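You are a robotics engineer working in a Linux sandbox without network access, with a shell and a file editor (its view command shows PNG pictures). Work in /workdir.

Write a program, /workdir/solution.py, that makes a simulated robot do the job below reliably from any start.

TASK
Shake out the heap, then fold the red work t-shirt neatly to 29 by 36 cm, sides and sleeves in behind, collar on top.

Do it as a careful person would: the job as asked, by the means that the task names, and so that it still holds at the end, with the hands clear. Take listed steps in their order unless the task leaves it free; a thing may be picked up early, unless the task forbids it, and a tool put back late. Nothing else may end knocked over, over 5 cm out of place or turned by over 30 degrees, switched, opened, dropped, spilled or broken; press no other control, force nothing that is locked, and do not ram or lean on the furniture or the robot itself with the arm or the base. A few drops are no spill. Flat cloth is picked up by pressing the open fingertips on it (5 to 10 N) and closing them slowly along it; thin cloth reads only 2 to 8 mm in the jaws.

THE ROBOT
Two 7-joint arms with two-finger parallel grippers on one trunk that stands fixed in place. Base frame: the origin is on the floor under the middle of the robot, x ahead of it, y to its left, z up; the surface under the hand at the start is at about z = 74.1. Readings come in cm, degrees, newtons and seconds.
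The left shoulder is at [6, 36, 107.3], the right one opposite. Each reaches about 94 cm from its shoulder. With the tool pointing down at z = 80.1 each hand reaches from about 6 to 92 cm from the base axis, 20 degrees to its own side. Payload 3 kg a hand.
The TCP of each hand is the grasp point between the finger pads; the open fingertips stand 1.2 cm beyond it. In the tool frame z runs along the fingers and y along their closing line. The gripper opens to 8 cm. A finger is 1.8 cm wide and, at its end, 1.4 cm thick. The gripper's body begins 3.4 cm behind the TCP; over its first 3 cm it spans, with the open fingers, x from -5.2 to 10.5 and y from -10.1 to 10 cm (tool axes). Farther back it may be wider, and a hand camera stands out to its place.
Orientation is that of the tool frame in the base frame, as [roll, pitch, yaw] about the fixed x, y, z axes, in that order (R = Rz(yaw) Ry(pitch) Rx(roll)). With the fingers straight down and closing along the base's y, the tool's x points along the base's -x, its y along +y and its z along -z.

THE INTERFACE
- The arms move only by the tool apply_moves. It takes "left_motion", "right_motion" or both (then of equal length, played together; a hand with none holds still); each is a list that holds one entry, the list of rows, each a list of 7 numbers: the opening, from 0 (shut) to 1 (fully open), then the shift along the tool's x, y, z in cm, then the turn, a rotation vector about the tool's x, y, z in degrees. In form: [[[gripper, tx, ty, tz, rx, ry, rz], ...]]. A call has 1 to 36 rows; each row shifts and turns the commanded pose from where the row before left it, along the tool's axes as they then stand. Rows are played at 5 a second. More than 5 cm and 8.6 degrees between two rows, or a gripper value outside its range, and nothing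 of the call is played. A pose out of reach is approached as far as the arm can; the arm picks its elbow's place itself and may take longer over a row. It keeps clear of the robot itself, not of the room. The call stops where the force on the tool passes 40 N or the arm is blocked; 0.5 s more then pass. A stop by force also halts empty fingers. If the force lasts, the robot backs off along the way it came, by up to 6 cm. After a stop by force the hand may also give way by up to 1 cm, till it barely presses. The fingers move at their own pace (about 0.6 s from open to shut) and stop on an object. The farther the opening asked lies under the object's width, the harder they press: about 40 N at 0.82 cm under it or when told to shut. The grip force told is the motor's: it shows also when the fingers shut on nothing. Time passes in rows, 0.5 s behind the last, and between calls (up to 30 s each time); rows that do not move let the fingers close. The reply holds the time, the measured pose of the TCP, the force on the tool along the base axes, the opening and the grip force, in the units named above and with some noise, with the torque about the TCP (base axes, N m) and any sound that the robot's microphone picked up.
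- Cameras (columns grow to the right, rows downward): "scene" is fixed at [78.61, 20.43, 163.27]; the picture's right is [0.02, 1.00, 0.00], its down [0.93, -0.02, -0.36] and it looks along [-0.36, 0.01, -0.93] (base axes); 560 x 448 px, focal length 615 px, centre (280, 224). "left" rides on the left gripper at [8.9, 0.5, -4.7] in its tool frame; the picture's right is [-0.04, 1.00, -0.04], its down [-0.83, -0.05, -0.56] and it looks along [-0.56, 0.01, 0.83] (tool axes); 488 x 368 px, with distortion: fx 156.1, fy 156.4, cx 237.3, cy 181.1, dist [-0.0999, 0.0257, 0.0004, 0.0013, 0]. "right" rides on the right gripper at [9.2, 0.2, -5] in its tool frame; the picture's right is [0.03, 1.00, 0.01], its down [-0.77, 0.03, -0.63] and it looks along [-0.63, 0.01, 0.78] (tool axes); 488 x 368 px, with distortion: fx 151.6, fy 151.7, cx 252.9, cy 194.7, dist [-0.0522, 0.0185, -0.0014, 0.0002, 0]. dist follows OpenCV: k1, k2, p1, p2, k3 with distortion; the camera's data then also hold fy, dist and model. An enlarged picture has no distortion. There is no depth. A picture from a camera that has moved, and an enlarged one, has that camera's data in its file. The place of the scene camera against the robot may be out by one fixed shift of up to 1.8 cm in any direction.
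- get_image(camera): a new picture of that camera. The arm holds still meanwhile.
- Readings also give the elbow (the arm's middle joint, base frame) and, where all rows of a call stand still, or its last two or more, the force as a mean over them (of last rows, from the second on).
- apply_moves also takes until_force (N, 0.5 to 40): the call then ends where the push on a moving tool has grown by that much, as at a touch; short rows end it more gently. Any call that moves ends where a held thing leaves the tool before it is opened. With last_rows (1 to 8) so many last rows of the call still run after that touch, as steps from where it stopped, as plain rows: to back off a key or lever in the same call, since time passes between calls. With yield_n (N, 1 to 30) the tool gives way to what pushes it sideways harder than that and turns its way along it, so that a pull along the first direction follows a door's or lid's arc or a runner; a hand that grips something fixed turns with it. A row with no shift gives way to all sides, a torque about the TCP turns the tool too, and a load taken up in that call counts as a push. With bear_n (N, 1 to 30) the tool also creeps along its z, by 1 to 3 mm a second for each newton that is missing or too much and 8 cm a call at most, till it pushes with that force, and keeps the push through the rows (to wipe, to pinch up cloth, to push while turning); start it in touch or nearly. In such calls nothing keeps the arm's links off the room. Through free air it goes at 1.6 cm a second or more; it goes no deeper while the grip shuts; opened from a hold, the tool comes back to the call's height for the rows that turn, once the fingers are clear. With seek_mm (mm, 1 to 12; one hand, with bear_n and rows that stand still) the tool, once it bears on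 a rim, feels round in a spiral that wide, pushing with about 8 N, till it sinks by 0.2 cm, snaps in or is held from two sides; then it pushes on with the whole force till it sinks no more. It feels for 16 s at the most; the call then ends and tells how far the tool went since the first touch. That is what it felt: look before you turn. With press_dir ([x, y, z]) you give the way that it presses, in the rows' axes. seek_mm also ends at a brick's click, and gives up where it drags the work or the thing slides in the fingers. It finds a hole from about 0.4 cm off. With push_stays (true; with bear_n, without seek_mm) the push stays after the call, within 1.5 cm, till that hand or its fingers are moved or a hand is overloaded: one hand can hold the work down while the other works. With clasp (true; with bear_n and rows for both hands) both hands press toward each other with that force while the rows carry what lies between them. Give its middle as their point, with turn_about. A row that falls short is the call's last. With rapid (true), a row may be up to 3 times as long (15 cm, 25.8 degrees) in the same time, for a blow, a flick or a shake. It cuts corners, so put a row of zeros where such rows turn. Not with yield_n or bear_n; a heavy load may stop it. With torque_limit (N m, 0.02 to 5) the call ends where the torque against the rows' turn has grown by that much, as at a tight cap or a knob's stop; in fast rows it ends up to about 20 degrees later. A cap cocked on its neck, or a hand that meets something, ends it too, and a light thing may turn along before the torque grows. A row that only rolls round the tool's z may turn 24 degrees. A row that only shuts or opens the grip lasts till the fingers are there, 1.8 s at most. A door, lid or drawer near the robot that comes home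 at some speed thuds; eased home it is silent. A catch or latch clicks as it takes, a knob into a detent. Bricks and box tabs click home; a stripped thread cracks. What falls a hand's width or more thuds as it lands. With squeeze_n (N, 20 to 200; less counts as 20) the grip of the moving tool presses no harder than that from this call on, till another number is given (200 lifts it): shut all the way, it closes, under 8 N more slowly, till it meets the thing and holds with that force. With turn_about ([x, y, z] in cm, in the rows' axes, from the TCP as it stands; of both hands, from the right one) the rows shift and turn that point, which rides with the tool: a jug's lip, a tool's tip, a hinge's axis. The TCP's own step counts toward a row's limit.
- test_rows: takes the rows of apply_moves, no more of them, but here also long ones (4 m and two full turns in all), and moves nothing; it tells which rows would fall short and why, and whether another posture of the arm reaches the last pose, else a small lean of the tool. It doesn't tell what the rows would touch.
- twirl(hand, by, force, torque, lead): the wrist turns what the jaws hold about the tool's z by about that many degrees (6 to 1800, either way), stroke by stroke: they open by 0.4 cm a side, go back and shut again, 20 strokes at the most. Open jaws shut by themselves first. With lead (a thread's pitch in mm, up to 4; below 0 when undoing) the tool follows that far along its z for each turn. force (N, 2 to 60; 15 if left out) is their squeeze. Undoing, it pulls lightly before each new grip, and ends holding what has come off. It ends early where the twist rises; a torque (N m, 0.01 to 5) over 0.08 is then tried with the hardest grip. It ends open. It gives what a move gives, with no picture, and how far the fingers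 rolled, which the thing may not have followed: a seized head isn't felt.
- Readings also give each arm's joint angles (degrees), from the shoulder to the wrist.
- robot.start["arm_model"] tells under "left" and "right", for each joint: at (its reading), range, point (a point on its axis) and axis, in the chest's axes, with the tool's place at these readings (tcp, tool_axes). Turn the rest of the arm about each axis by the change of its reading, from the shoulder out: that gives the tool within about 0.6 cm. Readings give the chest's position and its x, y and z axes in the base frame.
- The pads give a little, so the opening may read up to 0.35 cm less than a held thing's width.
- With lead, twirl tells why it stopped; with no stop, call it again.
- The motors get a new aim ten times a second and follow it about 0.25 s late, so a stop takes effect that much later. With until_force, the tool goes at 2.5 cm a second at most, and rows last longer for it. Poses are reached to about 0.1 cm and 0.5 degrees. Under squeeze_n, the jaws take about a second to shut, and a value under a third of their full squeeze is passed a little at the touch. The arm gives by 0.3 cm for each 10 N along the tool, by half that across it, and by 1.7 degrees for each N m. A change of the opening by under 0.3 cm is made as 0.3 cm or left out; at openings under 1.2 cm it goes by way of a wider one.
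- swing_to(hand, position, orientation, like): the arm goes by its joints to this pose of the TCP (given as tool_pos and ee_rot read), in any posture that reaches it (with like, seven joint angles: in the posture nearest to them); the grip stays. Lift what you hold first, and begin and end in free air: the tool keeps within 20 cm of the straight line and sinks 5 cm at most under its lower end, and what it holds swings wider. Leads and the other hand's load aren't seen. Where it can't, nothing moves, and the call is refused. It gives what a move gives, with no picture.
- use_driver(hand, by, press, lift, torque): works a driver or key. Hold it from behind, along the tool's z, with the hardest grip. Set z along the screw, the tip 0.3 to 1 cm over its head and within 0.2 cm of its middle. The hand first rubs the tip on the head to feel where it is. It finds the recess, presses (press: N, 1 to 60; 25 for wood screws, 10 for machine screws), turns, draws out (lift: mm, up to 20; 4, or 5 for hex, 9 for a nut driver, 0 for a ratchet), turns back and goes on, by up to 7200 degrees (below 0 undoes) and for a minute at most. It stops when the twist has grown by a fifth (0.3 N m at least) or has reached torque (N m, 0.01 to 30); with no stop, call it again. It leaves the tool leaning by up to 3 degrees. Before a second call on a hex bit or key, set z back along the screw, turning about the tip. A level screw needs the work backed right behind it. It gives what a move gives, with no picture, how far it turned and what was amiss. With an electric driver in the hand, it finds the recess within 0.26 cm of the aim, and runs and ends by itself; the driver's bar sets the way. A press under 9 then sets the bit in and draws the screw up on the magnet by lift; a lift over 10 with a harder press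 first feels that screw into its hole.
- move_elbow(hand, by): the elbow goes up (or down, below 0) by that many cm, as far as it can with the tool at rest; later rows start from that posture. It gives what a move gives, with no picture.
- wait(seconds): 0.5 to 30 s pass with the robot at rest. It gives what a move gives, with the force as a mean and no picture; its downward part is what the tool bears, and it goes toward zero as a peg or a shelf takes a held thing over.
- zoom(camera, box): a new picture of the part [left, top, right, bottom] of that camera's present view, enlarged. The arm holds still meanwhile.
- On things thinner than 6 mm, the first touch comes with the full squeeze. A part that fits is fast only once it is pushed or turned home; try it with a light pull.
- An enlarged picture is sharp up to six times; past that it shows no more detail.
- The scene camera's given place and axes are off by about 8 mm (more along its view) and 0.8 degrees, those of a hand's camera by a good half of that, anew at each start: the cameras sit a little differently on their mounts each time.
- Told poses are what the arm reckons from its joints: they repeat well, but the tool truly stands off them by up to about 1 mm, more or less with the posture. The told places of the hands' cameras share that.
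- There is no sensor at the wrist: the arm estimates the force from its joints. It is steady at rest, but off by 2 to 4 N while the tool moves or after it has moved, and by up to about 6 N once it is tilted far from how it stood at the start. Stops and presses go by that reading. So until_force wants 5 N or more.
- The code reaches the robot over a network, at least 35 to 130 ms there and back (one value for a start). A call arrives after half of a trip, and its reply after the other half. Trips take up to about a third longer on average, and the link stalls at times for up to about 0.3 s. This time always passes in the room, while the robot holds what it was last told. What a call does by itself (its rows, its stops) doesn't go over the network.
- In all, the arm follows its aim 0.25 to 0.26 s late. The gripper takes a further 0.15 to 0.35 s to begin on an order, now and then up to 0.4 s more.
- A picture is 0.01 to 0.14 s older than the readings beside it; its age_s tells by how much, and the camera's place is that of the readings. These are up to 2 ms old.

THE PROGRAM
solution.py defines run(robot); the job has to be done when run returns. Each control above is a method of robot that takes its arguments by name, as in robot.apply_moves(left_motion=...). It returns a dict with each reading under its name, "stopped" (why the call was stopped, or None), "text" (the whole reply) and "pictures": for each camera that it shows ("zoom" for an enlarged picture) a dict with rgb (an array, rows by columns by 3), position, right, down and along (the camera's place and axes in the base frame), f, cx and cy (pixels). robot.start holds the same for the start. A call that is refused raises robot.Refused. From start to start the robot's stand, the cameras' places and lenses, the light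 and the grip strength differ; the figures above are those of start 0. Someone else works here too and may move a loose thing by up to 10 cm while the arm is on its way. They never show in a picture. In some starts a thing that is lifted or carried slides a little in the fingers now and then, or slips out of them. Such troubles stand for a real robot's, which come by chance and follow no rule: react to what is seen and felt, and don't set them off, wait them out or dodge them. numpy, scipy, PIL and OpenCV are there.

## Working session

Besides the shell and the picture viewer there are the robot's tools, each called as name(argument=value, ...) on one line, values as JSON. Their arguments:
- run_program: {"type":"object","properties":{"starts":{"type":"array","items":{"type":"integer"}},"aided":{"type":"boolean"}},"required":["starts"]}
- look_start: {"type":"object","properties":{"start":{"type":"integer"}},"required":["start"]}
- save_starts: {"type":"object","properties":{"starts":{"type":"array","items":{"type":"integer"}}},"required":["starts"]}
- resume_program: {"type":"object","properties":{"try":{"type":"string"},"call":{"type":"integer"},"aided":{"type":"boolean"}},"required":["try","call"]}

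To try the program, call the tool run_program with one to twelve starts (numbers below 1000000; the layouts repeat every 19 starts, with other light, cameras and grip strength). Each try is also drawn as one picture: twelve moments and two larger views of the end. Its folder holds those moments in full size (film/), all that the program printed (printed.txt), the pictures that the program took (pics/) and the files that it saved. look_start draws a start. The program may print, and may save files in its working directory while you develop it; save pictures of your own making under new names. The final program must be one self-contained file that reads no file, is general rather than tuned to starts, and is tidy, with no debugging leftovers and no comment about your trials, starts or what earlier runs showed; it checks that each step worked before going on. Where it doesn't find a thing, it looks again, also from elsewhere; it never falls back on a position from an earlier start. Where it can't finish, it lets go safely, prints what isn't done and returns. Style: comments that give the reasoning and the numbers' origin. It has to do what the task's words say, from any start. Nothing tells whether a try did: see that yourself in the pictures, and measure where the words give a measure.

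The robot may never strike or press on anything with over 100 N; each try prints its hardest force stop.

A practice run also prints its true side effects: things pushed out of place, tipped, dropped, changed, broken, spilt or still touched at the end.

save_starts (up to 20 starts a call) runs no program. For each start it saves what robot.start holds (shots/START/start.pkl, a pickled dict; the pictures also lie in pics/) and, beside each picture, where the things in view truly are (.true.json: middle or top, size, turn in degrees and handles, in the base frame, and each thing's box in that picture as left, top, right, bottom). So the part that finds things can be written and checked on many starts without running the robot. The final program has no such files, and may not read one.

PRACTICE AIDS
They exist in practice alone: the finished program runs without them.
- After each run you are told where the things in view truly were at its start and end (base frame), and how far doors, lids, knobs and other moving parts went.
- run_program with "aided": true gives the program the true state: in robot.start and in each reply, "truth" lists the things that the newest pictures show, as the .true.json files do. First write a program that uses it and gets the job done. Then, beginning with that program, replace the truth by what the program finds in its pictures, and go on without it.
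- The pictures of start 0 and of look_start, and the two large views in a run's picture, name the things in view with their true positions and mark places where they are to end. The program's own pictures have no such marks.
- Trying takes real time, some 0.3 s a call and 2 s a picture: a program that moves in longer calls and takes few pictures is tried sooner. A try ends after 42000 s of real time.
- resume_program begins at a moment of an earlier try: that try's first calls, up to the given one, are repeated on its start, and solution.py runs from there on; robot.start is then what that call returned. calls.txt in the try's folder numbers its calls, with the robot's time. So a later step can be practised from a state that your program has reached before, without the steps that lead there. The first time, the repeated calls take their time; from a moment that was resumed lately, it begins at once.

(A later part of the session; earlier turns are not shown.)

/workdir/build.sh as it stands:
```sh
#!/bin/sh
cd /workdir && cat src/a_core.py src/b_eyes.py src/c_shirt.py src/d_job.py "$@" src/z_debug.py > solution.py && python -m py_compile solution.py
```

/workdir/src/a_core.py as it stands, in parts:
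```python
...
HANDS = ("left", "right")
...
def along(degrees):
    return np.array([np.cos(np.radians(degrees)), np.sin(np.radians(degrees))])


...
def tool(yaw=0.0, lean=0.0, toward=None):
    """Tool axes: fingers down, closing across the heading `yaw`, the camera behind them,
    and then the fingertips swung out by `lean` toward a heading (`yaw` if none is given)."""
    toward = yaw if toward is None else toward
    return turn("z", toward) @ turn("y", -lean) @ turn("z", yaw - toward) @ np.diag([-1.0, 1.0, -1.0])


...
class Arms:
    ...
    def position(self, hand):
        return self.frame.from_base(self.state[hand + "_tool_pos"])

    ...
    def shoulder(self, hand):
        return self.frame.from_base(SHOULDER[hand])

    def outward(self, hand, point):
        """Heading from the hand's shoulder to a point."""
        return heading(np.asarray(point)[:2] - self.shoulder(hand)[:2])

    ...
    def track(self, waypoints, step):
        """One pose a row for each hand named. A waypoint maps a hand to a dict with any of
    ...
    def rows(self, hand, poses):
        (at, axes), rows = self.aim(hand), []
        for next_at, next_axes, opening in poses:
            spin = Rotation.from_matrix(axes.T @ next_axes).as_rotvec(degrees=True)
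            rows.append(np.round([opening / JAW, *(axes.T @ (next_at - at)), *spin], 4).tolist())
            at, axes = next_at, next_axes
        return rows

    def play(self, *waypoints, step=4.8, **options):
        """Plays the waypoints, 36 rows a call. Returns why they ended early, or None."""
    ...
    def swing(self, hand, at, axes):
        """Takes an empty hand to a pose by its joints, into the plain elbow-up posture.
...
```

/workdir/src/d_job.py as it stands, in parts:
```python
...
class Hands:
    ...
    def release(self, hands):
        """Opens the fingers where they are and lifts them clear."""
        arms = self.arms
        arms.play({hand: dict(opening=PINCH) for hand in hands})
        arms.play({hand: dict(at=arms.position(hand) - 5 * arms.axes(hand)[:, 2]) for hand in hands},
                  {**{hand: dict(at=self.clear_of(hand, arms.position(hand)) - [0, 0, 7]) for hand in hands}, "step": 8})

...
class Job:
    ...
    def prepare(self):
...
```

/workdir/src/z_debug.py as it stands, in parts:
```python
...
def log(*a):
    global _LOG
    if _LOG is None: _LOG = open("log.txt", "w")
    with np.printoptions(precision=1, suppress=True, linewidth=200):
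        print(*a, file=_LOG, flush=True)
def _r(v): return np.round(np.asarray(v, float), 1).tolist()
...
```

View /workdir/view/a.png

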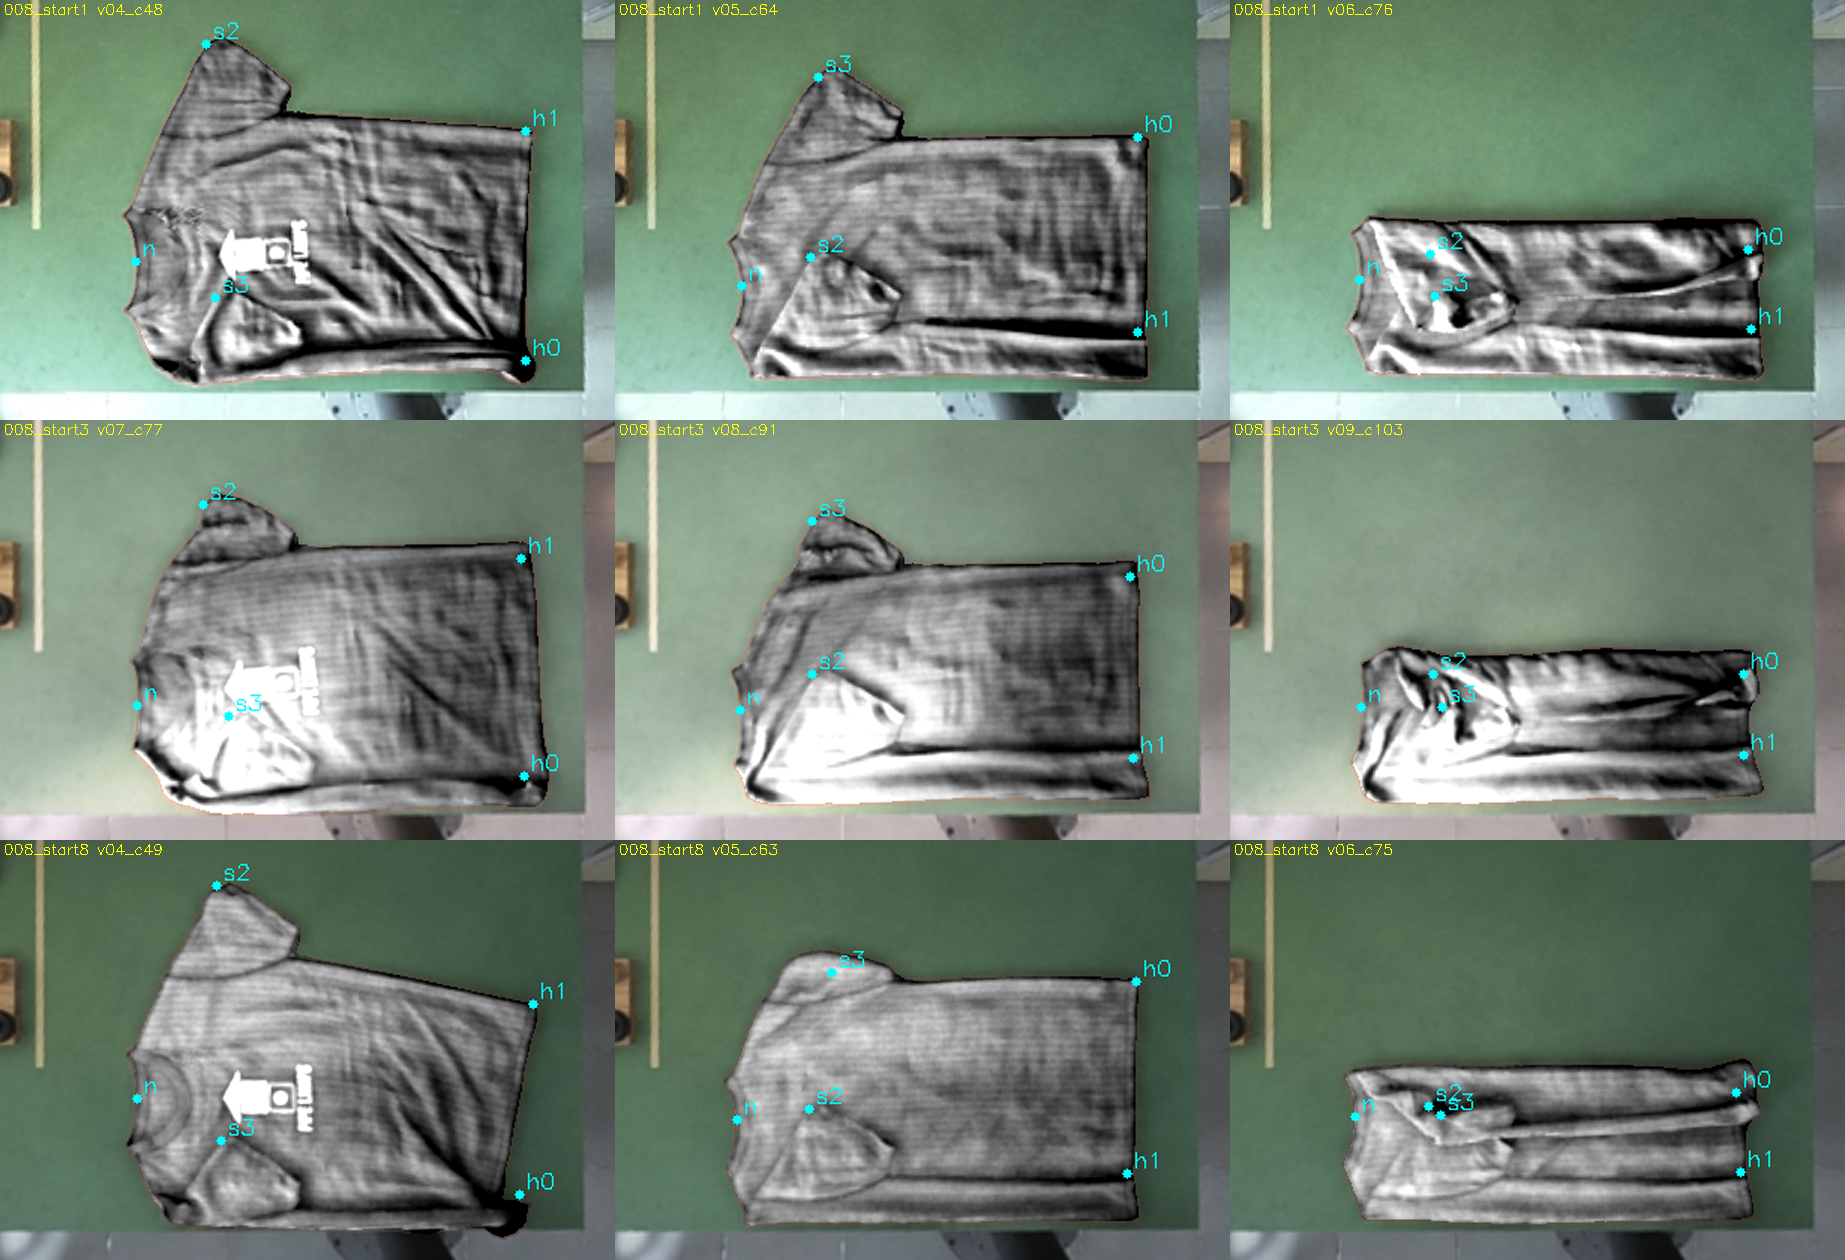

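```bash
cd /workdir && grep -n -A14 "ACT half_fold" runs/008_start1/log.txt | cut -c1-220; echo; grep -n -B8 -A3 "REFUSED swing_to step/look" runs/008_start8/log.txt | cut -c1-220; echo; for s in 5 11 10; do grep -n -B16 "^MISHAP" runs/008_start$s/log.txt | grep -v "      T" | cut -c1-250; echo; done; grep -n -B14 "^MISHAP" runs/008_start4/log.txt | grep -v "      T"| cut -c1-220
```

```text
243:ACT half_fold
244-[77] swing_to step/half_fold/pinch/swing [] {'hand': 'right'} t=221.2 real=2771 
245-      r [5.7, 10.5, 22.1] F [0.6, 1.4, -0.1] gap 4.55 q [29, -14, 12, 152, 4, 41, 42]
246-REFUSED swing_to step/half_fold/pinch/swing it found no way there; nothing moved
247-MISHAP it found no way there; nothing moved
248-[78] swing_to look/park/swing [] {'hand': 'right'} t=226.1 real=2774 
249-      r [12.2, -32.1, 38.4] F [0.0, 1.1, -0.5] gap 4.55 q [-8, -14, -38, 132, 39, 98, -131]
250-[79] swing_to look/swing [] {'hand': 'left'} t=227.1 real=2775 
251-      l [31.0, 48.0, 64.0] F [1.4, -1.7, -2.0] gap 4.51 q [6, -3, 3, 84, -1, 77, -174]
252-[80] zoom look/top_view [] {'camera': 'left', 'box': [49, 49, 378, 250]} t=227.1 real=2776 
253-  VIEW v07_c80 area 1728 pale 0.0

85-      r [4.2, 12.2, 2.2] F [-1.6, 0.8, -1.0] gap 4.5 q [50, 20, 0, 152, 5, 6, -4]
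86-      T {'c': [[3.2, 9.5, 0.7], [32.2, 42.1, 0.6], [4.0, 85.9, 0.5], [45.2, 36.7, 1.3]], 'neck': [31.6, 71.3, 0.2], 'open': 0.58, 'top': 3.2}
87-[30] apply_moves step/stretch/lay/release/play [3, 3] {'rapid': True} t=83.0 real=1474 
88-      l [3.9, 85.3, 14.9] F [0.5, -0.8, -1.9] gap 4.42 q [-17, -1, -30, 151, -1, 29, 1]
89-      r [4.4, 12.4, 15.0] F [-1.0, -0.2, -1.7] gap 4.5 q [52, -3, -3, 155, 0, 27, 0]
90-      T {'c': [[2.9, 9.3, 0.2], [32.2, 42.1, 0.6], [3.8, 86.2, 0.2], [45.2, 36.7, 1.3]], 'neck': [31.6, 71.3, 0.2], 'open': 0.59, 'top': 4.0}
91-[31] swing_to step/look/park/swing [] {'hand': 'right'} t=86.9 real=1488 
92-      r [13.0, -33.7, 38.2] F [1.1, 2.0, 2.8] gap 4.5 q [-9, -14, -37, 132, 39, 98, -131]
93:REFUSED swing_to step/look/swing it found no way there; nothing moved
94-MISHAP it found no way there; nothing moved
95-[32] swing_to step/look/swing [] {'hand': 'left'} t=91.8 real=1492 
96-      l [31.0, 47.9, 64.0] F [0.5, -0.9, -1.4] gap 4.42 q [17, -10, -7, 91, -4, 76, -172]

27-[11] apply_moves step/rope/pinch/play [3] {} t=28.2 real=21 
28-      l [22.8, 51.9, 10.2] F [1.0, 0.2, -0.8] gap 4.49 q [-7, 7, 2, 149, -1, 23, -33]
29-[12] apply_moves step/rope/pinch/play [2] {} t=29.3 real=33 
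30-      l [22.8, 51.9, 2.1] F [1.9, 0.9, 0.6] gap 4.49 q [-4, 21, 0, 146, 0, 11, -34]
32-[13] apply_moves step/rope/pinch/play [3] {'until_force': 9} t=30.8 real=70 STOP stopped in row 3 (left hand): the force on the tool changed by as much as was asked; the commanded pose now lies on the row's line, as far along as the tool got
33-      l [22.9, 51.9, 1.6] F [0.3, 1.0, 2.3] gap 4.49 q [-4, 22, 0, 146, 0, 11, -34]
35-[14] apply_moves step/rope/pinch/play [1] {} t=31.6 real=89 
36-      l [22.9, 51.9, 1.5] F [-1.0, 1.0, 7.0] gap 4.49 q [-4, 22, 0, 146, 0, 10, -34]
37-[15] apply_moves step/rope/pinch/play [7] {} t=38.8 real=316 
38-      l [22.9, 51.8, 1.5] F [-0.1, -1.5, 7.4] gap 0.71 q [-4, 22, 0, 146, 0, 10, -34]
40-[16] apply_moves step/rope/play [19] {'rapid': True} t=42.0 real=419 STOP stopped in row 12 (left hand): the held thing left the tool; the commanded pose is now the measured one
41-      l [23.9, 14.0, 89.0] F [-2.1, -3.6, 0.1] gap 0.0 q [11, -9, 20, 77, 7, 37, -4]
43:MISHAP stopped in row 12 (left hand): the held thing left the tool; the commanded pose is now the measured one

28-      l [22.1, 50.7, 10.2] F [0.2, 1.9, 3.3] gap 4.5 q [5, 14, 2, 139, -1, 26, -29]
29-[12] apply_moves step/rope/pinch/play [2] {} t=30.1 real=30 
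30-      l [22.1, 50.7, 2.2] F [-0.5, 2.1, 2.0] gap 4.5 q [8, 27, 0, 137, 0, 15, -30]
32-[13] apply_moves step/rope/pinch/play [3] {'until_force': 9} t=31.5 real=69 STOP stopped in row 3 (left hand): the force on the tool changed by as much as was asked; the commanded pose now lies on the row's line, as far along as the tool got
33-      l [22.2, 50.7, 1.5] F [-0.6, 1.8, 2.8] gap 4.5 q [8, 28, 0, 136, 0, 14, -29]
35-[14] apply_moves step/rope/pinch/play [1] {} t=32.4 real=99 
36-      l [22.1, 50.7, 1.5] F [-0.3, 1.4, 7.8] gap 4.5 q [8, 28, 0, 137, 0, 14, -29]
38-[15] apply_moves step/rope/pinch/play [7] {} t=40.2 real=351 
39-      l [22.2, 50.7, 1.5] F [-0.7, 0.8, 9.2] gap 0.78 q [7, 28, 0, 136, 0, 14, -30]
41-[16] apply_moves step/rope/play [19] {'rapid': True} t=43.1 real=446 STOP stopped in row 11 (left hand): the held thing left the tool; the commanded pose is now the measured one
42-      l [23.6, 19.8, 86.7] F [-0.4, 0.3, -2.3] gap 0.0 q [20, -8, 16, 78, 5, 42, -2]
44:MISHAP stopped in row 11 (left hand): the held thing left the tool; the commanded pose is now the measured one

140-[48] apply_moves step/stretch/pinch/play [2] {} t=122.3 real=2128 
141-      r [28.1, 27.9, 2.1] F [1.6, 0.5, 3.0] gap 4.46 q [48, 67, 2, 58, -3, 54, -43]
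143-[49] apply_moves step/stretch/pinch/play [3] {'until_force': 9} t=123.8 real=2184 STOP stopped in row 3 (right hand): the force on the tool changed by as much as was asked; the commanded pose now lies on the row's line, as far along as the tool g
144-      r [28.2, 28.1, 1.9] F [-0.4, -0.1, 4.6] gap 4.43 q [48, 68, 2, 57, -3, 54, -43]
146-[50] apply_moves step/stretch/pinch/play [1] {} t=124.6 real=2210 
147-      r [28.1, 28.0, 1.9] F [0.9, 1.5, 6.5] gap 4.46 q [48, 67, 2, 58, -3, 53, -43]
148-[51] apply_moves step/stretch/pinch/play [7] {} t=132.7 real=2515 
149-      r [28.2, 28.0, 1.8] F [1.3, 1.0, 7.9] gap 0.78 q [48, 67, 2, 57, -3, 54, -43]
151-[52] apply_moves step/stretch/lay/play [9, 9] {'rapid': True} t=134.3 real=2557 STOP stopped in row 4 (right hand): the held thing left the tool; the commanded pose is now the measured one
152-      l [19.2, 74.9, 19.8] F [0.7, -0.2, -1.2] gap 0.43 q [2, -9, -49, 149, -11, 36, 7]
153-      r [24.8, 19.1, 18.9] F [0.7, -0.2, 1.9] gap 0.0 q [47, 33, -1, 91, 1, 53, -20]
155:MISHAP stopped in row 4 (right hand): the held thing left the tool; the commanded pose is now the measured one

70-[27] apply_moves step/stretch/lay/play [10, 10] {'rapid': True} t=72.8 real=1120 
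71-      l [21.9, 73.2, 61.9] F [-1.3, -1.4, -2.0] gap 0.34 q [7, -21, -13, 109, -7, 57, 4]
72-      r [21.8, 12.1, 62.0] F [0.4, 2.9, 0.0] gap 0.74 q [37, -32, -7, 119, -7, 59, 5]
74-[28] apply_moves step/stretch/lay/play [22, 22] {'until_force': 6} t=75.2 real=1182 STOP stopped in row 10 (right hand): the held thing left the tool; the commanded pose is now the measured one
75-      l [21.9, 77.8, 61.8] F [-2.3, 1.0, -1.7] gap 0.34 q [6, -18, -18, 107, -4, 56, -1]
76-      r [21.9, 7.5, 62.0] F [-0.5, 3.7, -0.2] gap 0.0 q [36, -37, -10, 122, -7, 60, 1]
78-  TAUT 60.9 70.4
79-  FLING 18.0 50
80-[29] apply_moves step/stretch/lay/play [26, 26] {'rapid': True} t=81.3 real=1416 
81-      l [4.0, 80.4, 2.3] F [0.4, -0.3, 3.7] gap 0.34 q [-13, 21, -10, 149, 23, 9, -17]
82-      r [4.0, 12.0, 2.2] F [1.2, 0.0, 1.9] gap 0.0 q [47, 16, -1, 162, 5, 0, -3]
84:MISHAP the right hand holds no cloth
```

```bash
cd /workdir && awk '/ACT side open/,/ACT half_fold/' runs/008_start1/log.txt | cut -c1-230
```

```text
ACT side open 56.3
[33] swing_to step/pinch/swing [] {'hand': 'right'} t=94.8 real=1315 
      r [1.8, 12.1, 22.0] F [0.8, -1.2, -0.5] gap 4.48 q [38, -16, 8, 155, 3, 40, -20]
[34] swing_to step/pinch/swing [] {'hand': 'left'} t=100.7 real=1319 
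      l [41.3, 52.2, 22.0] F [-0.7, -0.1, -1.0] gap 4.51 q [5, 31, 0, 91, 0, 57, 46]
[35] apply_moves step/pinch/play [3, 3] {} t=101.8 real=1320 
      l [41.3, 52.3, 10.3] F [0.2, -1.7, 0.6] gap 4.51 q [5, 41, 0, 93, 0, 45, 45]
      r [1.9, 12.0, 10.2] F [-0.8, 1.2, 1.6] gap 4.48 q [37, 4, 9, 157, -1, 18, -16]
[36] apply_moves step/pinch/play [2, 2] {} t=103.6 real=1347 
      l [41.2, 52.2, 2.1] F [1.0, -3.1, -2.2] gap 4.51 q [5, 50, 0, 90, 0, 39, 46]
      r [1.8, 12.0, 2.1] F [1.0, -0.1, 2.2] gap 4.48 q [41, 20, 3, 154, -10, 4, -9]
      T {'c': [[1.3, 10.5, 0.2], [28.8, 41.2, 0.2], [4.0, 86.4, 3.2], [47.0, 37.7, 1.1]], 'neck': [30.9, 72.2, 0.2], 'open': 0.65, 'top': 3.2}
[37] apply_moves step/pinch/play [3, 3] {'until_force': 9} t=105.0 real=1389 STOP stopped in row 3 (right hand): the force on the tool changed by as much as was asked; the commanded pose now lies on the row's line, as far along as
      l [41.3, 52.2, 1.5] F [0.3, -0.9, 0.0] gap 4.51 q [5, 51, 0, 89, 0, 38, 46]
      r [1.9, 12.1, 1.6] F [-2.1, 0.1, 2.6] gap 4.48 q [42, 22, 2, 153, -10, 4, -9]
      T {'c': [[1.3, 10.5, 0.2], [28.8, 41.2, 0.2], [4.0, 86.4, 3.2], [47.1, 37.7, 1.1]], 'neck': [30.9, 72.2, 0.2], 'open': 0.66, 'top': 3.2}
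[38] apply_moves step/pinch/play [1] {} t=105.8 real=1410 
      l [41.3, 52.3, 1.4] F [-0.9, -1.7, 3.7] gap 4.51 q [5, 51, 0, 89, 0, 38, 46]
[39] apply_moves step/pinch/play [1] {} t=106.6 real=1433 
      r [1.9, 12.1, 1.5] F [-2.2, 0.2, 6.5] gap 4.48 q [42, 22, 1, 153, -10, 3, -8]
[40] apply_moves step/pinch/play [7, 7] {} t=115.3 real=1649 
      l [41.3, 52.3, 1.5] F [0.1, -0.3, 0.3] gap 0.33 q [5, 51, 0, 89, 0, 38, 46]
      r [2.0, 12.0, 1.6] F [0.3, 0.8, 7.3] gap 0.7 q [42, 22, 2, 153, -10, 4, -9]
      T {'c': [[1.0, 10.4, 0.3], [28.9, 41.2, 0.2], [3.6, 86.0, 3.1], [47.0, 39.7, 1.2]], 'neck': [33.1, 71.1, 0.2], 'open': 0.65, 'top': 3.1}
[41] apply_moves step/lay/play [10, 10] {'rapid': True} t=117.8 real=1728 
      l [22.1, 65.3, 66.1] F [1.1, -5.8, -2.9] gap 0.33 q [-8, -25, -1, 111, 0, 56, 0]
      r [22.0, 11.2, 66.0] F [-0.9, 1.6, -0.1] gap 0.41 q [27, -21, 1, 107, 0, 55, 0]
      T {'c': [[21.5, 10.8, 63.8], [27.3, 8.4, 28.2], [34.4, 59.1, 11.5], [28.1, 58.2, 54.0]], 'neck': [30.8, 70.3, 47.4], 'open': 0.16, 'top': 67.8}
[42] apply_moves step/lay/play [28, 28] {'until_force': 6} t=119.6 real=1767 STOP stopped in row 6 (right hand): the force on the tool changed by as much as was asked; the commanded pose now lies on the row's line, as far along as
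      l [22.1, 67.4, 66.0] F [0.6, -6.7, -1.5] gap 0.33 q [-8, -24, -3, 110, 0, 56, -2]
      r [21.9, 9.3, 65.9] F [-1.1, 3.2, 0.1] gap 0.41 q [27, -23, 0, 109, 1, 55, -2]
      T {'c': [[21.4, 9.0, 63.7], [24.6, 8.4, 27.9], [24.6, 59.2, 10.8], [27.1, 59.9, 54.1]], 'neck': [26.3, 72.4, 46.3], 'open': 0.1, 'top': 67.5}
  TAUT 54.3 58.1
  FLING 17.5 54
[43] apply_moves step/lay/play [29, 29] {'rapid': True} t=126.4 real=1935 
      l [4.4, 67.1, 2.2] F [0.4, -1.9, -2.6] gap 0.33 q [-18, 18, 0, 161, 4, 0, -3]
      r [4.5, 11.0, 2.4] F [1.5, -0.3, 2.0] gap 0.41 q [41, 20, 1, 152, -2, 6, 2]
      T {'c': [[3.3, 9.7, 1.0], [43.5, 9.8, 1.5], [58.0, 63.1, 0.1], [15.5, 62.1, 1.9]], 'neck': [21.8, 74.8, 0.2], 'open': 0.81, 'top': 3.3}
[44] apply_moves step/lay/release/play [1, 1] {} t=128.2 real=1971 
      l [4.4, 67.1, 2.3] F [-0.3, -1.0, -3.2] gap 4.44 q [-18, 17, 0, 161, 4, 0, -3]
      r [4.5, 11.0, 2.3] F [0.0, -0.7, -0.2] gap 4.48 q [41, 20, 1, 152, -3, 6, 2]
      T {'c': [[5.0, 9.9, 0.2], [43.5, 9.8, 1.5], [58.0, 63.1, 0.1], [15.9, 61.6, 1.7]], 'neck': [21.7, 74.8, 0.2], 'open': 0.81, 'top': 3.6}
[45] apply_moves step/lay/release/play [4, 4] {} t=129.6 real=1995 
      l [7.1, 68.3, 15.1] F [-0.9, -1.2, -3.1] gap 4.44 q [-16, -7, -3, 159, 0, 27, 0]
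      r [4.4, 10.9, 15.1] F [-0.7, 0.2, -0.2] gap 4.48 q [39, -4, 4, 156, 0, 28, 0]
      T {'c': [[5.3, 9.7, 0.2], [43.5, 9.8, 1.5], [58.0, 63.1, 0.1], [15.8, 61.6, 1.7]], 'neck': [21.7, 74.8, 0.2], 'open': 0.81, 'top': 3.7}
[46] swing_to step/look/park/swing [] {'hand': 'right'} t=133.4 real=1997 
      r [12.2, -32.1, 38.5] F [-0.3, 1.7, -1.3] gap 4.48 q [-7, -14, -39, 132, 39, 98, -131]
[47] swing_to step/look/swing [] {'hand': 'left'} t=138.3 real=2000 
      l [31.0, 48.0, 64.0] F [1.2, -3.0, -2.6] gap 4.44 q [7, -3, 2, 83, -1, 77, -174]
[48] zoom step/look/top_view [] {'camera': 'left', 'box': [47, 48, 378, 249]} t=138.3 real=2001 
  VIEW v04_c48 area 2918 pale 63.9
  BOX 0 [30.5 42.4] [-0.  1.] [57.7 68.1] fill 0.74
  FIT [22.5  9.6 88.8  1.   4.7  2.1] misfit 0.39 face_up True
ACT side fold 58.5
[49] swing_to step/pinch/swing [] {'hand': 'right'} t=141.1 real=2003 
      r [36.5, 11.8, 22.0] F [-0.3, -0.7, 0.6] gap 4.48 q [23, 27, 0, 98, 0, 55, -61]
[50] swing_to step/pinch/swing [] {'hand': 'left'} t=147.7 real=2006 
      l [37.5, 70.3, 22.0] F [1.1, -3.7, -0.1] gap 4.44 q [-8, 28, -2, 95, 1, 55, 73]
[51] apply_moves step/pinch/play [3, 3] {} t=148.8 real=2007 
      l [37.5, 70.2, 10.4] F [1.2, -4.4, -1.7] gap 4.44 q [-9, 38, -1, 97, 1, 43, 73]
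      r [36.5, 11.7, 10.2] F [0.1, -0.4, 0.0] gap 4.48 q [22, 37, 0, 100, 0, 42, -61]
[52] apply_moves step/pinch/play [2, 2] {} t=150.0 real=2018 
      l [37.4, 70.3, 2.0] F [2.1, -4.3, -2.3] gap 4.44 q [-9, 48, -1, 94, 1, 37, 73]
      r [36.5, 11.8, 2.0] F [-0.2, 0.5, 1.1] gap 4.48 q [22, 47, 0, 97, -1, 35, -61]
[53] apply_moves step/pinch/play [3, 3] {'until_force': 9} t=151.3 real=2048 STOP stopped in row 3 (right hand): the force on the tool changed by as much as was asked; the commanded pose now lies on the row's line, as far along as
      l [37.5, 70.3, 1.5] F [-0.3, -2.8, 0.5] gap 4.44 q [-9, 49, -1, 94, 1, 36, 73]
      r [36.5, 11.7, 1.6] F [-0.7, 0.5, 1.5] gap 4.48 q [22, 47, 0, 97, -1, 35, -61]
      T {'c': [[5.3, 9.7, 0.2], [43.5, 9.8, 1.5], [58.0, 63.1, 0.1], [15.9, 61.6, 1.7]], 'neck': [21.8, 74.8, 0.2], 'open': 0.81, 'top': 3.7}
[54] apply_moves step/pinch/play [1] {} t=152.1 real=2066 
      l [37.6, 70.3, 1.5] F [0.2, -2.4, 3.9] gap 4.44 q [-9, 49, -1, 94, 1, 36, 73]
[55] apply_moves step/pinch/play [1] {} t=152.9 real=2085 
      r [36.5, 11.7, 1.5] F [-1.0, -0.7, 6.6] gap 4.48 q [22, 47, 0, 97, -1, 34, -61]
[56] apply_moves step/pinch/play [7, 7] {} t=157.3 real=2191 
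      l [37.6, 70.2, 1.4] F [-0.1, -2.7, 2.9] gap 0.33 q [-9, 49, -1, 94, 1, 36, 73]
      r [36.6, 11.8, 1.6] F [0.7, 1.3, 6.2] gap 0.37 q [22, 47, 0, 96, -1, 35, -61]
      T {'c': [[8.2, 8.7, 0.3], [41.3, 9.9, 1.5], [56.7, 64.6, 0.1], [17.2, 61.5, 1.6]], 'neck': [23.5, 74.7, 0.2], 'open': 0.8, 'top': 3.7}
[57] apply_moves step/lay/play [9, 9] {'rapid': True} t=159.7 real=2245 
      l [21.9, 67.2, 59.9] F [-0.1, -3.7, -3.4] gap 0.33 q [-8, -24, -2, 116, -1, 56, 74]
      r [22.2, 11.0, 60.0] F [-2.4, 0.1, 1.7] gap 0.37 q [23, -20, 4, 112, 2, 56, -57]
      T {'c': [[22.9, 8.2, 20.6], [25.2, 9.2, 55.6], [26.5, 63.7, 39.5], [21.6, 60.4, 9.2]], 'neck': [23.4, 72.6, 44.3], 'open': 0.14, 'top': 60.5}
[58] apply_moves step/lay/play [26, 26] {'until_force': 6} t=162.0 real=2295 STOP stopped in row 9 (right hand): the force on the tool changed by as much as was asked; the commanded pose now lies on the row's line, as far along as
      l [21.8, 70.5, 59.9] F [1.8, -6.1, -2.0] gap 0.33 q [-8, -22, -5, 114, 0, 55, 70]
      r [22.2, 7.7, 59.9] F [-1.0, 3.3, 0.2] gap 0.37 q [25, -23, 0, 115, 2, 56, -60]
      T {'c': [[22.2, 8.5, 20.6], [25.1, 7.5, 54.2], [24.2, 61.7, 41.4], [20.3, 59.9, 10.0]], 'neck': [23.1, 74.5, 44.1], 'open': 0.09, 'top': 60.4}
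  TAUT 56.5 62.8
  FLING 17.5 54
[59] apply_moves step/lay/play [27, 27] {'rapid': True} t=168.2 real=2446 
      l [4.5, 72.0, 2.2] F [1.3, -2.6, -0.3] gap 0.33 q [-23, 19, -1, 157, 5, 2, 55]
      r [4.6, 11.2, 2.2] F [0.1, 0.1, 1.1] gap 0.33 q [42, 21, 0, 152, -2, 6, -40]
      T {'c': [[42.4, 10.2, 0.2], [9.6, 10.0, 2.1], [22.4, 64.7, 0.9], [52.4, 63.6, 0.2]], 'neck': [17.5, 76.3, 0.2], 'open': 0.77, 'top': 2.4}
[60] apply_moves step/lay/release/play [1, 1] {} t=170.0 real=2486 
      l [4.6, 72.0, 2.2] F [-0.6, -1.5, -0.8] gap 4.51 q [-23, 19, -1, 157, 5, 2, 55]
      r [4.6, 11.2, 2.2] F [0.8, -1.9, -0.8] gap 4.48 q [42, 21, 0, 152, -1, 6, -39]
      T {'c': [[42.4, 10.2, 0.2], [10.1, 10.3, 2.1], [22.5, 64.7, 0.9], [52.4, 63.6, 0.2]], 'neck': [17.7, 76.3, 0.2], 'open': 0.77, 'top': 2.2}
[61] apply_moves step/lay/release/play [3, 3] {'rapid': True} t=171.9 real=2504 
      l [5.1, 72.5, 14.9] F [0.3, -1.9, -1.3] gap 4.51 q [-18, -6, -7, 159, -2, 26, 60]
      r [4.7, 11.5, 15.0] F [-0.4, -2.1, 0.5] gap 4.48 q [39, -3, 3, 155, 0, 27, -41]
      T {'c': [[42.4, 10.2, 0.2], [10.0, 10.3, 2.0], [22.5, 64.7, 0.9], [52.4, 63.6, 0.2]], 'neck': [17.7, 76.3, 0.2], 'open': 0.78, 'top': 2.0}
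[62] swing_to step/look/park/swing [] {'hand': 'right'} t=174.8 real=2506 
      r [12.3, -32.0, 38.4] F [0.5, 2.5, -0.2] gap 4.48 q [-8, -14, -38, 132, 40, 98, -131]
[63] swing_to step/look/swing [] {'hand': 'left'} t=181.1 real=2509 
      l [31.0, 48.0, 64.0] F [1.4, -2.7, -1.8] gap 4.51 q [5, -3, 4, 84, -2, 77, -174]
[64] zoom step/look/top_view [] {'camera': 'left', 'box': [51, 49, 380, 249]} t=181.1 real=2510 
  VIEW v05_c64 area 2818 pale 0.0
  BOX 1 [28.2 43.3] [0. 1.] [51.8 69.4] fill 0.78
  FIT [20.2  9.  91.6  1.   2.7 -0.3] misfit 0.19 face_up False
ACT far_fold
[65] swing_to step/far_fold/pinch/swing [] {'hand': 'right'} t=187.7 real=2514 
      r [40.6, 10.6, 22.0] F [-0.1, 0.0, -0.3] gap 4.48 q [20, 32, 0, 89, 0, 58, 72]
[66] swing_to step/far_fold/pinch/swing [] {'hand': 'left'} t=192.6 real=2517 
      l [43.8, 60.1, 21.9] F [-0.9, -1.5, -1.7] gap 4.51 q [-1, 34, 0, 88, 0, 52, 1]
[67] apply_moves step/far_fold/pinch/play [3, 3] {} t=193.9 real=2517 
      l [50.0, 60.8, 10.2] F [0.5, -3.4, -2.7] gap 4.0 q [-1, 56, 0, 66, 0, 52, 1]
      r [40.6, 10.6, 10.2] F [0.9, 0.1, 1.3] gap 3.96 q [21, 42, 0, 91, 0, 46, 71]
[68] apply_moves step/far_fold/pinch/play [2, 2] {} t=195.0 real=2526 
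      l [50.7, 60.8, 2.2] F [1.6, -1.5, -1.9] gap 4.0 q [-1, 68, 0, 57, 0, 49, 1]
      r [40.6, 10.6, 2.1] F [0.3, 0.4, -0.1] gap 3.96 q [21, 51, 0, 88, 1, 40, 71]
      T {'c': [[42.3, 11.0, 0.2], [10.0, 10.3, 2.0], [22.5, 64.7, 0.9], [52.4, 63.6, 0.2]], 'neck': [17.7, 76.3, 0.2], 'open': 0.78, 'top': 2.0}
[69] apply_moves step/far_fold/pinch/play [3, 3] {'until_force': 9} t=196.1 real=2541 
      l [50.8, 60.8, 1.5] F [1.6, -0.8, 1.6] gap 4.0 q [-1, 69, 0, 56, 0, 49, 1]
      r [40.6, 10.6, 1.5] F [-1.4, 0.4, 6.6] gap 3.96 q [21, 52, 0, 88, 1, 39, 71]
      T {'c': [[42.3, 11.2, 0.1], [10.0, 10.3, 2.0], [22.5, 64.7, 0.9], [52.7, 64.0, 0.1]], 'neck': [17.7, 76.3, 0.2], 'open': 0.78, 'top': 2.0}
[70] apply_moves step/far_fold/pinch/play [7, 7] {} t=199.9 real=2601 
      l [50.9, 60.9, 1.5] F [-0.2, -2.7, -0.4] gap 0.33 q [-1, 69, 0, 55, 0, 49, 1]
      r [40.7, 10.7, 1.5] F [-1.1, 1.5, 6.4] gap 0.3 q [21, 52, 0, 87, 1, 39, 71]
      T {'c': [[41.4, 10.1, 0.1], [10.3, 10.3, 2.0], [22.9, 64.2, 1.0], [52.8, 62.7, 0.1]], 'neck': [18.4, 76.1, 0.2], 'open': 0.76, 'top': 2.1}
[71] apply_moves step/far_fold/play [12, 12] {} t=202.9 real=2687 
      l [13.2, 61.0, 2.6] F [-0.4, -4.3, -0.4] gap 0.33 q [-8, 27, 1, 158, 1, -25, -1]
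      r [22.9, 10.7, 2.6] F [-0.7, 0.2, 1.8] gap 0.26 q [30, 34, -7, 134, -33, -10, 29]
      T {'c': [[24.6, 11.1, 1.4], [10.3, 10.3, 2.0], [23.1, 63.9, 0.8], [16.0, 61.7, 1.2]], 'neck': [18.7, 75.8, 0.2], 'open': 0.49, 'top': 3.9}
[72] apply_moves step/far_fold/release/play [1, 1] {} t=204.2 real=2732 
      l [13.2, 61.0, 2.7] F [-0.1, -4.3, -1.6] gap 4.51 q [-8, 27, 1, 158, 1, -25, -1]
      r [22.9, 10.7, 2.6] F [-0.3, -0.6, 1.2] gap 4.51 q [29, 34, -7, 134, -33, -10, 29]
      T {'c': [[23.4, 11.3, 1.5], [10.4, 10.5, 2.0], [23.1, 63.9, 0.8], [16.1, 63.2, 1.5]], 'neck': [18.7, 75.8, 0.2], 'open': 0.49, 'top': 3.5}
[73] apply_moves step/far_fold/release/play [3, 3] {'rapid': True} t=206.4 real=2760 
      l [13.2, 61.1, 15.0] F [0.1, -4.9, -3.9] gap 4.51 q [-6, -2, 0, 164, 4, -2, -3]
      r [23.0, 10.8, 14.9] F [-0.6, -1.1, 1.8] gap 4.55 q [9, 14, 15, 140, -21, 6, 16]
      T {'c': [[23.7, 10.9, 1.3], [10.4, 10.5, 2.0], [23.1, 63.9, 0.8], [16.0, 63.2, 1.7]], 'neck': [18.7, 75.8, 0.2], 'open': 0.49, 'top': 3.4}
[74] swing_to step/look/park/swing [] {'hand': 'right'} t=210.6 real=2763 
      r [12.3, -32.0, 38.4] F [1.1, 0.7, -0.5] gap 4.55 q [-8, -14, -38, 132, 39, 98, -131]
[75] swing_to step/look/swing [] {'hand': 'left'} t=215.4 real=2766 
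      l [31.0, 48.1, 63.9] F [-0.1, -3.2, -4.5] gap 4.51 q [6, -3, 2, 84, -1, 77, -174]
[76] zoom step/look/top_view [] {'camera': 'left', 'box': [49, 50, 379, 250]} t=215.4 real=2768 
  VIEW v06_c76 area 1728 pale 0.0
  BOX 2 [16.  42.9] [0. 1.] [26.6 69.1] fill 0.94
ACT half_fold
```

```bash
cd /workdir && cat > tools/grips.py <<'E'
"""All holds: gap history from the closing call until release. usage: grips.py dirs..."""
import sys,re
for d in sys.argv[1:]:
    cur={}; out=[]; name=''; t=0; tp=0
    for l in open(d+'/log.txt'):
        m=re.match(r'\[(\d+)\] (\S+) (\S*) .* t=([\d.]+)',l)
        if m: n=m.group(1); name=m.group(3); tp=t; t=float(m.group(4)); continue
        m=re.match(r'\s+([lr]) \[(.*?)\] F \[(.*?)\] gap ([\d.]+)',l)
        if not m: continue
        h=m.group(1); z=float(m.group(2).split(',')[2]); fz=float(m.group(3).split(',')[2]); g=float(m.group(4))
        if h not in cur:
            if g<2.2 and z<9: cur[h]=[f"{h}{n} z{z} f{fz:.0f} {t-tp:.0f}s",g]
        elif g>2.2: c=cur.pop(h); out.append(c[0]+' '+'>'.join(map(str,c[1:])))
        elif abs(g-cur[h][-1])>0.05: cur[h].append(g)
    print(d.split('/')[-1][4:],' | '.join(out))
E
python tools/grips.py runs/008_start*; echo; python tools/grips.py runs/005_start* | cut -c1-330; ls runs/008_start1 runs/005_start1 | head -60
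```

```text
start0 l15 z1.6 f10 7s 0.78>0.38 | r25 z1.4 f3 3s 0.37 | l39 z1.5 f7 3s 0.36 | r49 z1.3 f2 3s 0.4 | l63 z1.6 f9 3s 0.41 | r73 z1.4 f2 3s 0.37
start1 l14 z1.7 f6 8s 0.63>0.41 | r24 z1.5 f7 8s 0.78>0.48 | l40 z1.5 f0 9s 0.33 | r40 z1.6 f7 9s 0.7>0.41 | l56 z1.4 f3 4s 0.33 | r56 z1.6 f6 4s 0.37 | l70 z1.5 f-0 4s 0.33 | r70 z1.5 f6 4s 0.3
start10 l15 z1.6 f8 8s 0.76>0.46 | r26 z1.7 f8 8s 0.89>0.46 | l40 z1.6 f7 3s 0.46 | r51 z1.8 f8 8s 0.78>0.0
start11 l15 z1.5 f9 8s 0.78>0.0 | l26 z1.5 f8 4s 0.42 | r37 z1.7 f6 8s 0.75 | l50 z1.5 f6 3s 0.33 | r61 z1.7 f8 4s 0.24
start13 l15 z1.7 f9 3s 0.73>0.65 | l27 z1.5 f4 9s 0.73>0.39 | r37 z1.5 f6 3s 0.34 | l51 z1.4 f6 8s 0.75>0.34 | r62 z1.6 f7 3s 0.44
start16 l14 z1.5 f4 8s 0.78>0.45 | r24 z1.5 f7 8s 0.82>0.51 | l38 z1.4 f5 8s 0.86>0.26 | r49 z1.6 f8 3s 0.24
start2 l15 z1.6 f12 8s 0.87>0.46 | r25 z1.5 f4 8s 0.76>0.42 | l38 z1.4 f4 8s 0.65>0.38 | r48 z1.5 f4 3s 0.23 | l62 z1.4 f5 9s 0.34 | r62 z1.4 f4 9s 0.65>0.46
start3 l14 z1.7 f6 3s 0.32 | r24 z1.5 f3 3s 0.49 | l39 z1.4 f3 4s 0.32 | r39 z1.4 f-1 4s 0.41 | l53 z1.5 f3 3s 0.32 | r53 z1.5 f3 3s 0.32 | l69 z1.5 f3 3s 0.35 | r69 z1.4 f4 3s 0.32 | l83 z1.5 f4 9s 0.38 | r83 z1.5 f4 9s 0.41 | l97 z1.5 f3 3s 0.35 | r97 z1.4 f4 3s 0.29
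start4 l15 z1.7 f8 8s 0.63>0.36 | r26 z1.7 f6 9s 0.76>0.0 | l42 z1.4 f-1 8s 0.36>0.3 | r53 z1.7 f7 4s 0.34
start5 l15 z1.5 f7 7s 0.71>0.0 | l25 z1.7 f8 8s 0.86>0.73 | r35 z1.5 f4 8s 0.69>0.63 | l48 z1.5 f6 8s 0.65>0.38 | r58 z1.5 f6 8s 0.69>0.4
start7 l15 z1.7 f-0 4s 1.15>0.5 | r27 z2.1 f8 3s 0.78>0.71 | l40 z1.5 f4 4s 0.22 | r50 z1.4 f6 3s 0.37 | l63 z1.5 f5 4s 0.37 | r73 z1.4 f4 8s 0.78>0.71
start8 l15 z1.4 f6 8s 0.76>0.46 | r25 z1.6 f4 8s 0.76>0.49 | l41 z1.4 f4 9s 0.34 | r41 z1.4 f2 9s 0.43 | l55 z1.4 f3 4s 0.33 | r55 z1.6 f6 4s 0.39 | l69 z1.6 f6 4s 0.36 | r69 z1.6 f3 4s 0.33

start0 l13 z1.6 f6 7s 0.7>0.64 | r22 z1.4 f5 2s 0.36 | l34 z1.3 f6 8s 0.42 | r43 z1.4 f6 3s 0.38 | l55 z1.3 f6 7s 0.47>0.41 | r64 z1.4 f5 8s 0.29
start1 l13 z1.6 f6 8s 0.74>0.41 | r22 z2.2 f6 4s 0.89>0.81 | l34 z1.5 f6 8s 0.81>0.48 | r43 z1.7 f7 3s 0.59>0.52 | l55 z1.6 f6 4s 0.52 | r64 z1.6 f5 4s 0.41
start10 l13 z1.6 f6 8s 0.73 | r22 z1.5 f6 7s 0.65>0.38 | l34 z1.2 f5 8s 0.35 | r43 z1.8 f6 3s 0.92>0.86 | l55 z1.4 f6 7s 0.62>0.54 | r64 z1.5 f7 3s 0.62>0.57
start11 l13 z1.5 f8 4s 0.66 | r22 z1.5 f6 8s 0.42 | l35 z1.5 f6 4s 0.36 | r35 z1.4 f5 4s 0.48 | l48 z1.6 f6 7s 0.54>0.24 | r57 z1.9 f6 7s 0.69>0.6>0.48 | l69 z1.2 f5 3s 0.54>0.48 | r78 z1.7 f6 8s 0.72>0.39
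start13 l13 z1.8 f6 4s 0.81>0.75 | l24 z1.5 f7 7s 0.62>0.55>0.39 | r33 z1.7 f6 8s 0.6>0.44 | l45 z1.4 f6 7s 0.6>0.36 | r54 z1.5 f7 7s 0.55>0.49 | l66 z1.2 f7 12s 0.6 | r75 z1.5 f6 8s 0.62>0.42
start16 l13 z1.4 f6 7s 0.86>0.78 | r22 z1.5 f6 8s 0.69>0.45 | l35 z1.4 f5 4s 0.37 | r35 z1.3 f5 4s 0.43 | l48 z1.3 f7 3s 0.42 | r57 z1.7 f5 8s 0.77>0.45 | l69 z1.6 f6 7s 0.85>0.48 | r78 z1.8 f7 3s 0.66
start2 l13 z1.7 f6 3s 0.57 | r22 z1.5 f6 8s 0.84>0.42 | l34 z1.8 f5 4s 0.8>0.72 | r43 z1.4 f7 3s 0.53 | l56 z1.5 f6 8s 0.42 | r56 z1.2 f7 8s 0.65 | l69 z1.4 f4 3s 0.19 | r78 z1.8 f7 4s 0.65>0.49
start3 l13 z1.7 f6 7s 0.72>0.35 | r22 z1.7 f6 7s 0.87>0.49 | l34 z1.5 f5 7s 0.35 | r43 z1.5 f6 7s 0.87>0.29 | l56 z1.6 f6 4s 0.41 | r56 z1.2 f7 4s 0.38 | l70 z1.5 f7 8s 0.75>0.41 | r70 z1.4 f5 8s 0.43
start4 l13 z1.7 f6 8s 0.84>0.7 | r22 z1.9 f6 2s 0.87>0.82 | l34 z1.7 f7 4s 0.55>0.49 | r43 z1.6 f6 7s 0.84>0.49 | l55 z1.4 f6 4s 0.44>0.38 | r64 z1.4 f6 8s 0.76>0.68
start5 l13 z1.5 f6 7s 0.73>0.65 | r22 z1.5 f6 8s 0.5 | l35 z1.5 f0 2s 1.45>0.4 | r36 z1.3 f0 2s 0.63>0.53 | l49 z1.5 f4 3s 0.25 | r58 z1.4 f6 3s 0.42 | l70 z1.5 f7 5s 0.36 | r79 z1.5 f6 8s 0.53>0.48
start7 l13 z1.5 f6 8s 0.62>0.5 | r22 z1.4 f7 4s 0.4 | l34 z1.2 f7 3s 0.43>0.37 | r43 z1.4 f7 3s 0.37 | l55 z1.4 f5 7s 0.5 | r64 z1.4 f7 4s 0.22
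start8 l13 z1.4 f6 8s 0.73 | r22 z1.6 f5 3s 0.39 | l35 z1.5 f1 7s 0.33 | r35 z1.3 f4 7s 0.49>0.43 | l49 z1.4 f6 3s 0.3 | r58 z1.5 f7 3s 0.34 | l70 z1.4 f5 7s 0.53>0.34 | r79 z1.6 f6 3s 0.26
runs/005_start1:
calls.txt
film
film.png
log.txt
pics
printed.txt
solution.py
v01_c9.jpg
v01_c9.pkl
v02_c18.jpg
v02_c18.pkl
v03_c30.jpg
v03_c30.pkl
v04_c39.jpg
v04_c39.pkl
v05_c51.jpg
v05_c51.pkl
v06_c60.jpg
v06_c60.pkl
v07_c72.jpg
v07_c72.pkl

runs/008_start1:
calls.txt
film
film.png
log.txt
pics
printed.txt
solution.py
v01_c9.jpg
v01_c9.pkl
v02_c19.jpg
v02_c19.pkl
v03_c32.jpg
v03_c32.pkl
v04_c48.jpg
v04_c48.pkl
v05_c64.jpg
v05_c64.pkl
v06_c76.jpg
v06_c76.pkl
v07_c80.jpg
v07_c80.pkl
```

```bash
cd /workdir && grep -n -A42 "def pinch" runs/005_start1/solution.py; grep -n "^PINCH\|inset" runs/005_start1/solution.py | head -20; sed -n 12,18p runs/008_start5/calls.txt | cut -c1-400
```

```text
519:    def pinch(self, grips):
520-        """Presses the open fingertips on the cloth and closes them along it. grips: hand -> (point, axes)."""
521-        arms = self.arms
522-
523-        def above(distance):
524-            return {hand: dict(at=[*point, TIP] - distance * axes[:, 2], opening=PINCH) for hand, (point, axes) in grips.items()}
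525-
526-        for hand, (point, axes) in grips.items():
527-            arms.swing(hand, above(5)[hand]["at"] + [*(-5 * along(arms.outward(hand, point))), 20], axes)
528-        arms.move(above(9))
529-        arms.play(above(0.7))
530-        stopped = arms.play({**{hand: {} for hand in grips}, "rows": 2},
531-                            *({hand: dict(opening=opening) for hand in grips} for opening in np.linspace(PINCH, 0, 4)[1:]),
532-                            bear_n=6)
533-        if stopped:     # the cloth has bunched under a fingertip: ease off and finish closing
534-            arms.play({hand: dict(at=arms.position(hand) + [0, 0, 0.1], opening=0) for hand in grips}, {"rows": 3})
535-        self.check_hold(grips)
536-
537-    def check_hold(self, hands):
538-        for hand in hands:
539-            if self.arms.gap(hand) < HOLDING:
540-                raise Mishap(f"the {hand} hand holds no cloth")
541-
542-    def release(self, hands):
543-        """Opens the fingers where they are and lifts them clear."""
544-        arms = self.arms
545-        arms.play({hand: dict(opening=PINCH + 1) for hand in hands})
546-        arms.play({hand: dict(at=arms.position(hand) - 4 * arms.axes(hand)[:, 2]) for hand in hands},
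547-                  {**{hand: dict(at=[*arms.position(hand)[:2], 24]) for hand in hands}, "step": 10})
548-
549-    def shake(self, pose):
550-        """Waypoints for two quick jerks down and up again; each pauses for a row, or its corner would be cut."""
551-        return [{**{hand: dict(at=pose[hand]["at"] - [0, 0, drop]) for hand in HANDS if hand in pose}, "step": RAPID}
552-                for drop in (12, 12, 0, 0, 12, 12, 0, 0)]
553-
554-
555-def drape(ends, ahead, lifted, tension=0.01):
556-    """Where the hands are when so many cm of cloth hang from the nearer grip and the rest lies in place.
557-    ends: where the grips would lie with the cloth flat. The cloth hangs in a catenary, whose
558-    parameter is its pull along the table, told as a length of cloth of that weight."""
559-    nearest = min(end @ ahead for end in ends.values())
560-    points = {}
561-    for hand, end in ends.items():
473:PINCH = 5.0         # opening for a pinch: it gathers a pleat half as high, about the length of the pads
478:def tip(view, direction, near=None, inset=3.5):
486:    return end + inset * inward, heading(inward)
666:        point, yaw = tip(view, np.array([0, -1.0]), inset=3.0)
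744:        tips = [tip(view, along(angle), inset=3.0) for angle in range(0, 360, 10)]
12 29.3 s apply_moves
13 30.8 s apply_moves
14 31.6 s apply_moves
15 38.8 s apply_moves
16 42.0 s apply_moves
17 43.2 s apply_moves
18 48.1 s apply_moves
```

```bash
cd /workdir && ls exp && cat > exp/k3.py <<'E'

def run(robot):
    job = Job(robot); job.prepare(); arms, hands = job.arms, job.hands
    def pose(u, v, h, lean, rot=0, leanl=0):
        mid = np.array([u + 11.0, v]); d = 11 * along(rot)
        r, l = [*(mid - d), h], [*(mid + d), h]
        return {"right": dict(at=np.array(r), axes=tool(rot, lean, arms.outward("right", r))),
                "left": dict(at=np.array(l), axes=tool(rot, leanl, -90))}
    def home():
        arms.play({"right": dict(at=[10, 8, 25], axes=tool(0))})
        for _ in range(3):
            try:
                arms.swing("right", [10, 8, 22], tool(0)); arms.swing("left", [35, 55, 22], tool(0)); return
            except robot.Refused: pass
    def attempt(name, poses):
        home(); res = "ok"
        for k, p in enumerate(poses):
            why = arms.play(p)
            if why:
                res = f"FAIL at {k} r{_r(arms.position('right'))} l{_r(arms.position('left'))} {why[:40]}"; break
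        log("RES", name, res)
    log("RES shoulders", _r(arms.shoulder("left")), _r(arms.shoulder("right")))
    for u, v in ((15, 41), (11, 37)):
        for lean in (0, 15):
            home()
            why = arms.play(pose(u, v, 13, lean))
            if why: log("RES pinch", u, v, lean, "FAIL at 13", _r(arms.position('right')), _r(arms.position('left')))
            else:
                poses = arms.track([pose(u, v, 1.5, lean)], 4.8)
                rep = robot.test_rows(**{h + "_motion": [arms.rows(h, poses[h])] for h in HANDS})
                log("RES pinch", u, v, lean, rep["text"][:80].replace("\n", " "))
        attempt(f"A15 {u} {v}", [pose(u, v, 13, 15), pose(u, v + 4, 40, 15), pose(u, 20, 14, 15)])
        attempt(f"A40 {u} {v}", [pose(u, v, 13, 15), pose(u, v + 4, 40, 40), pose(u, 20, 14, 15)])
        attempt(f"Anear {u} {v}", [pose(u, v, 13, 15), pose(5, 45, 40, 30, 0, 20), pose(5, 20, 14, 15)])
        attempt(f"B {u} {v}", [pose(u, v, 13, 15), pose(u, v - 6, 26, 15, 10), pose(u - 3, v - 10, 40, 15, 45), pose(-7, 24, 38, 0, 90), pose(15, 24, 14, 0, 90)])
        attempt(f"C {u} {v}", [pose(u, v, 13, 15), pose(u - 2, v, 26, 20, 10), pose(4, 46, 40, 25, 30), pose(14, 28, 16, 10, 30)])
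E
./build.sh exp/k3.py
```

```text
base.py
e1.py
e2.py
e3.py
e4.py
```

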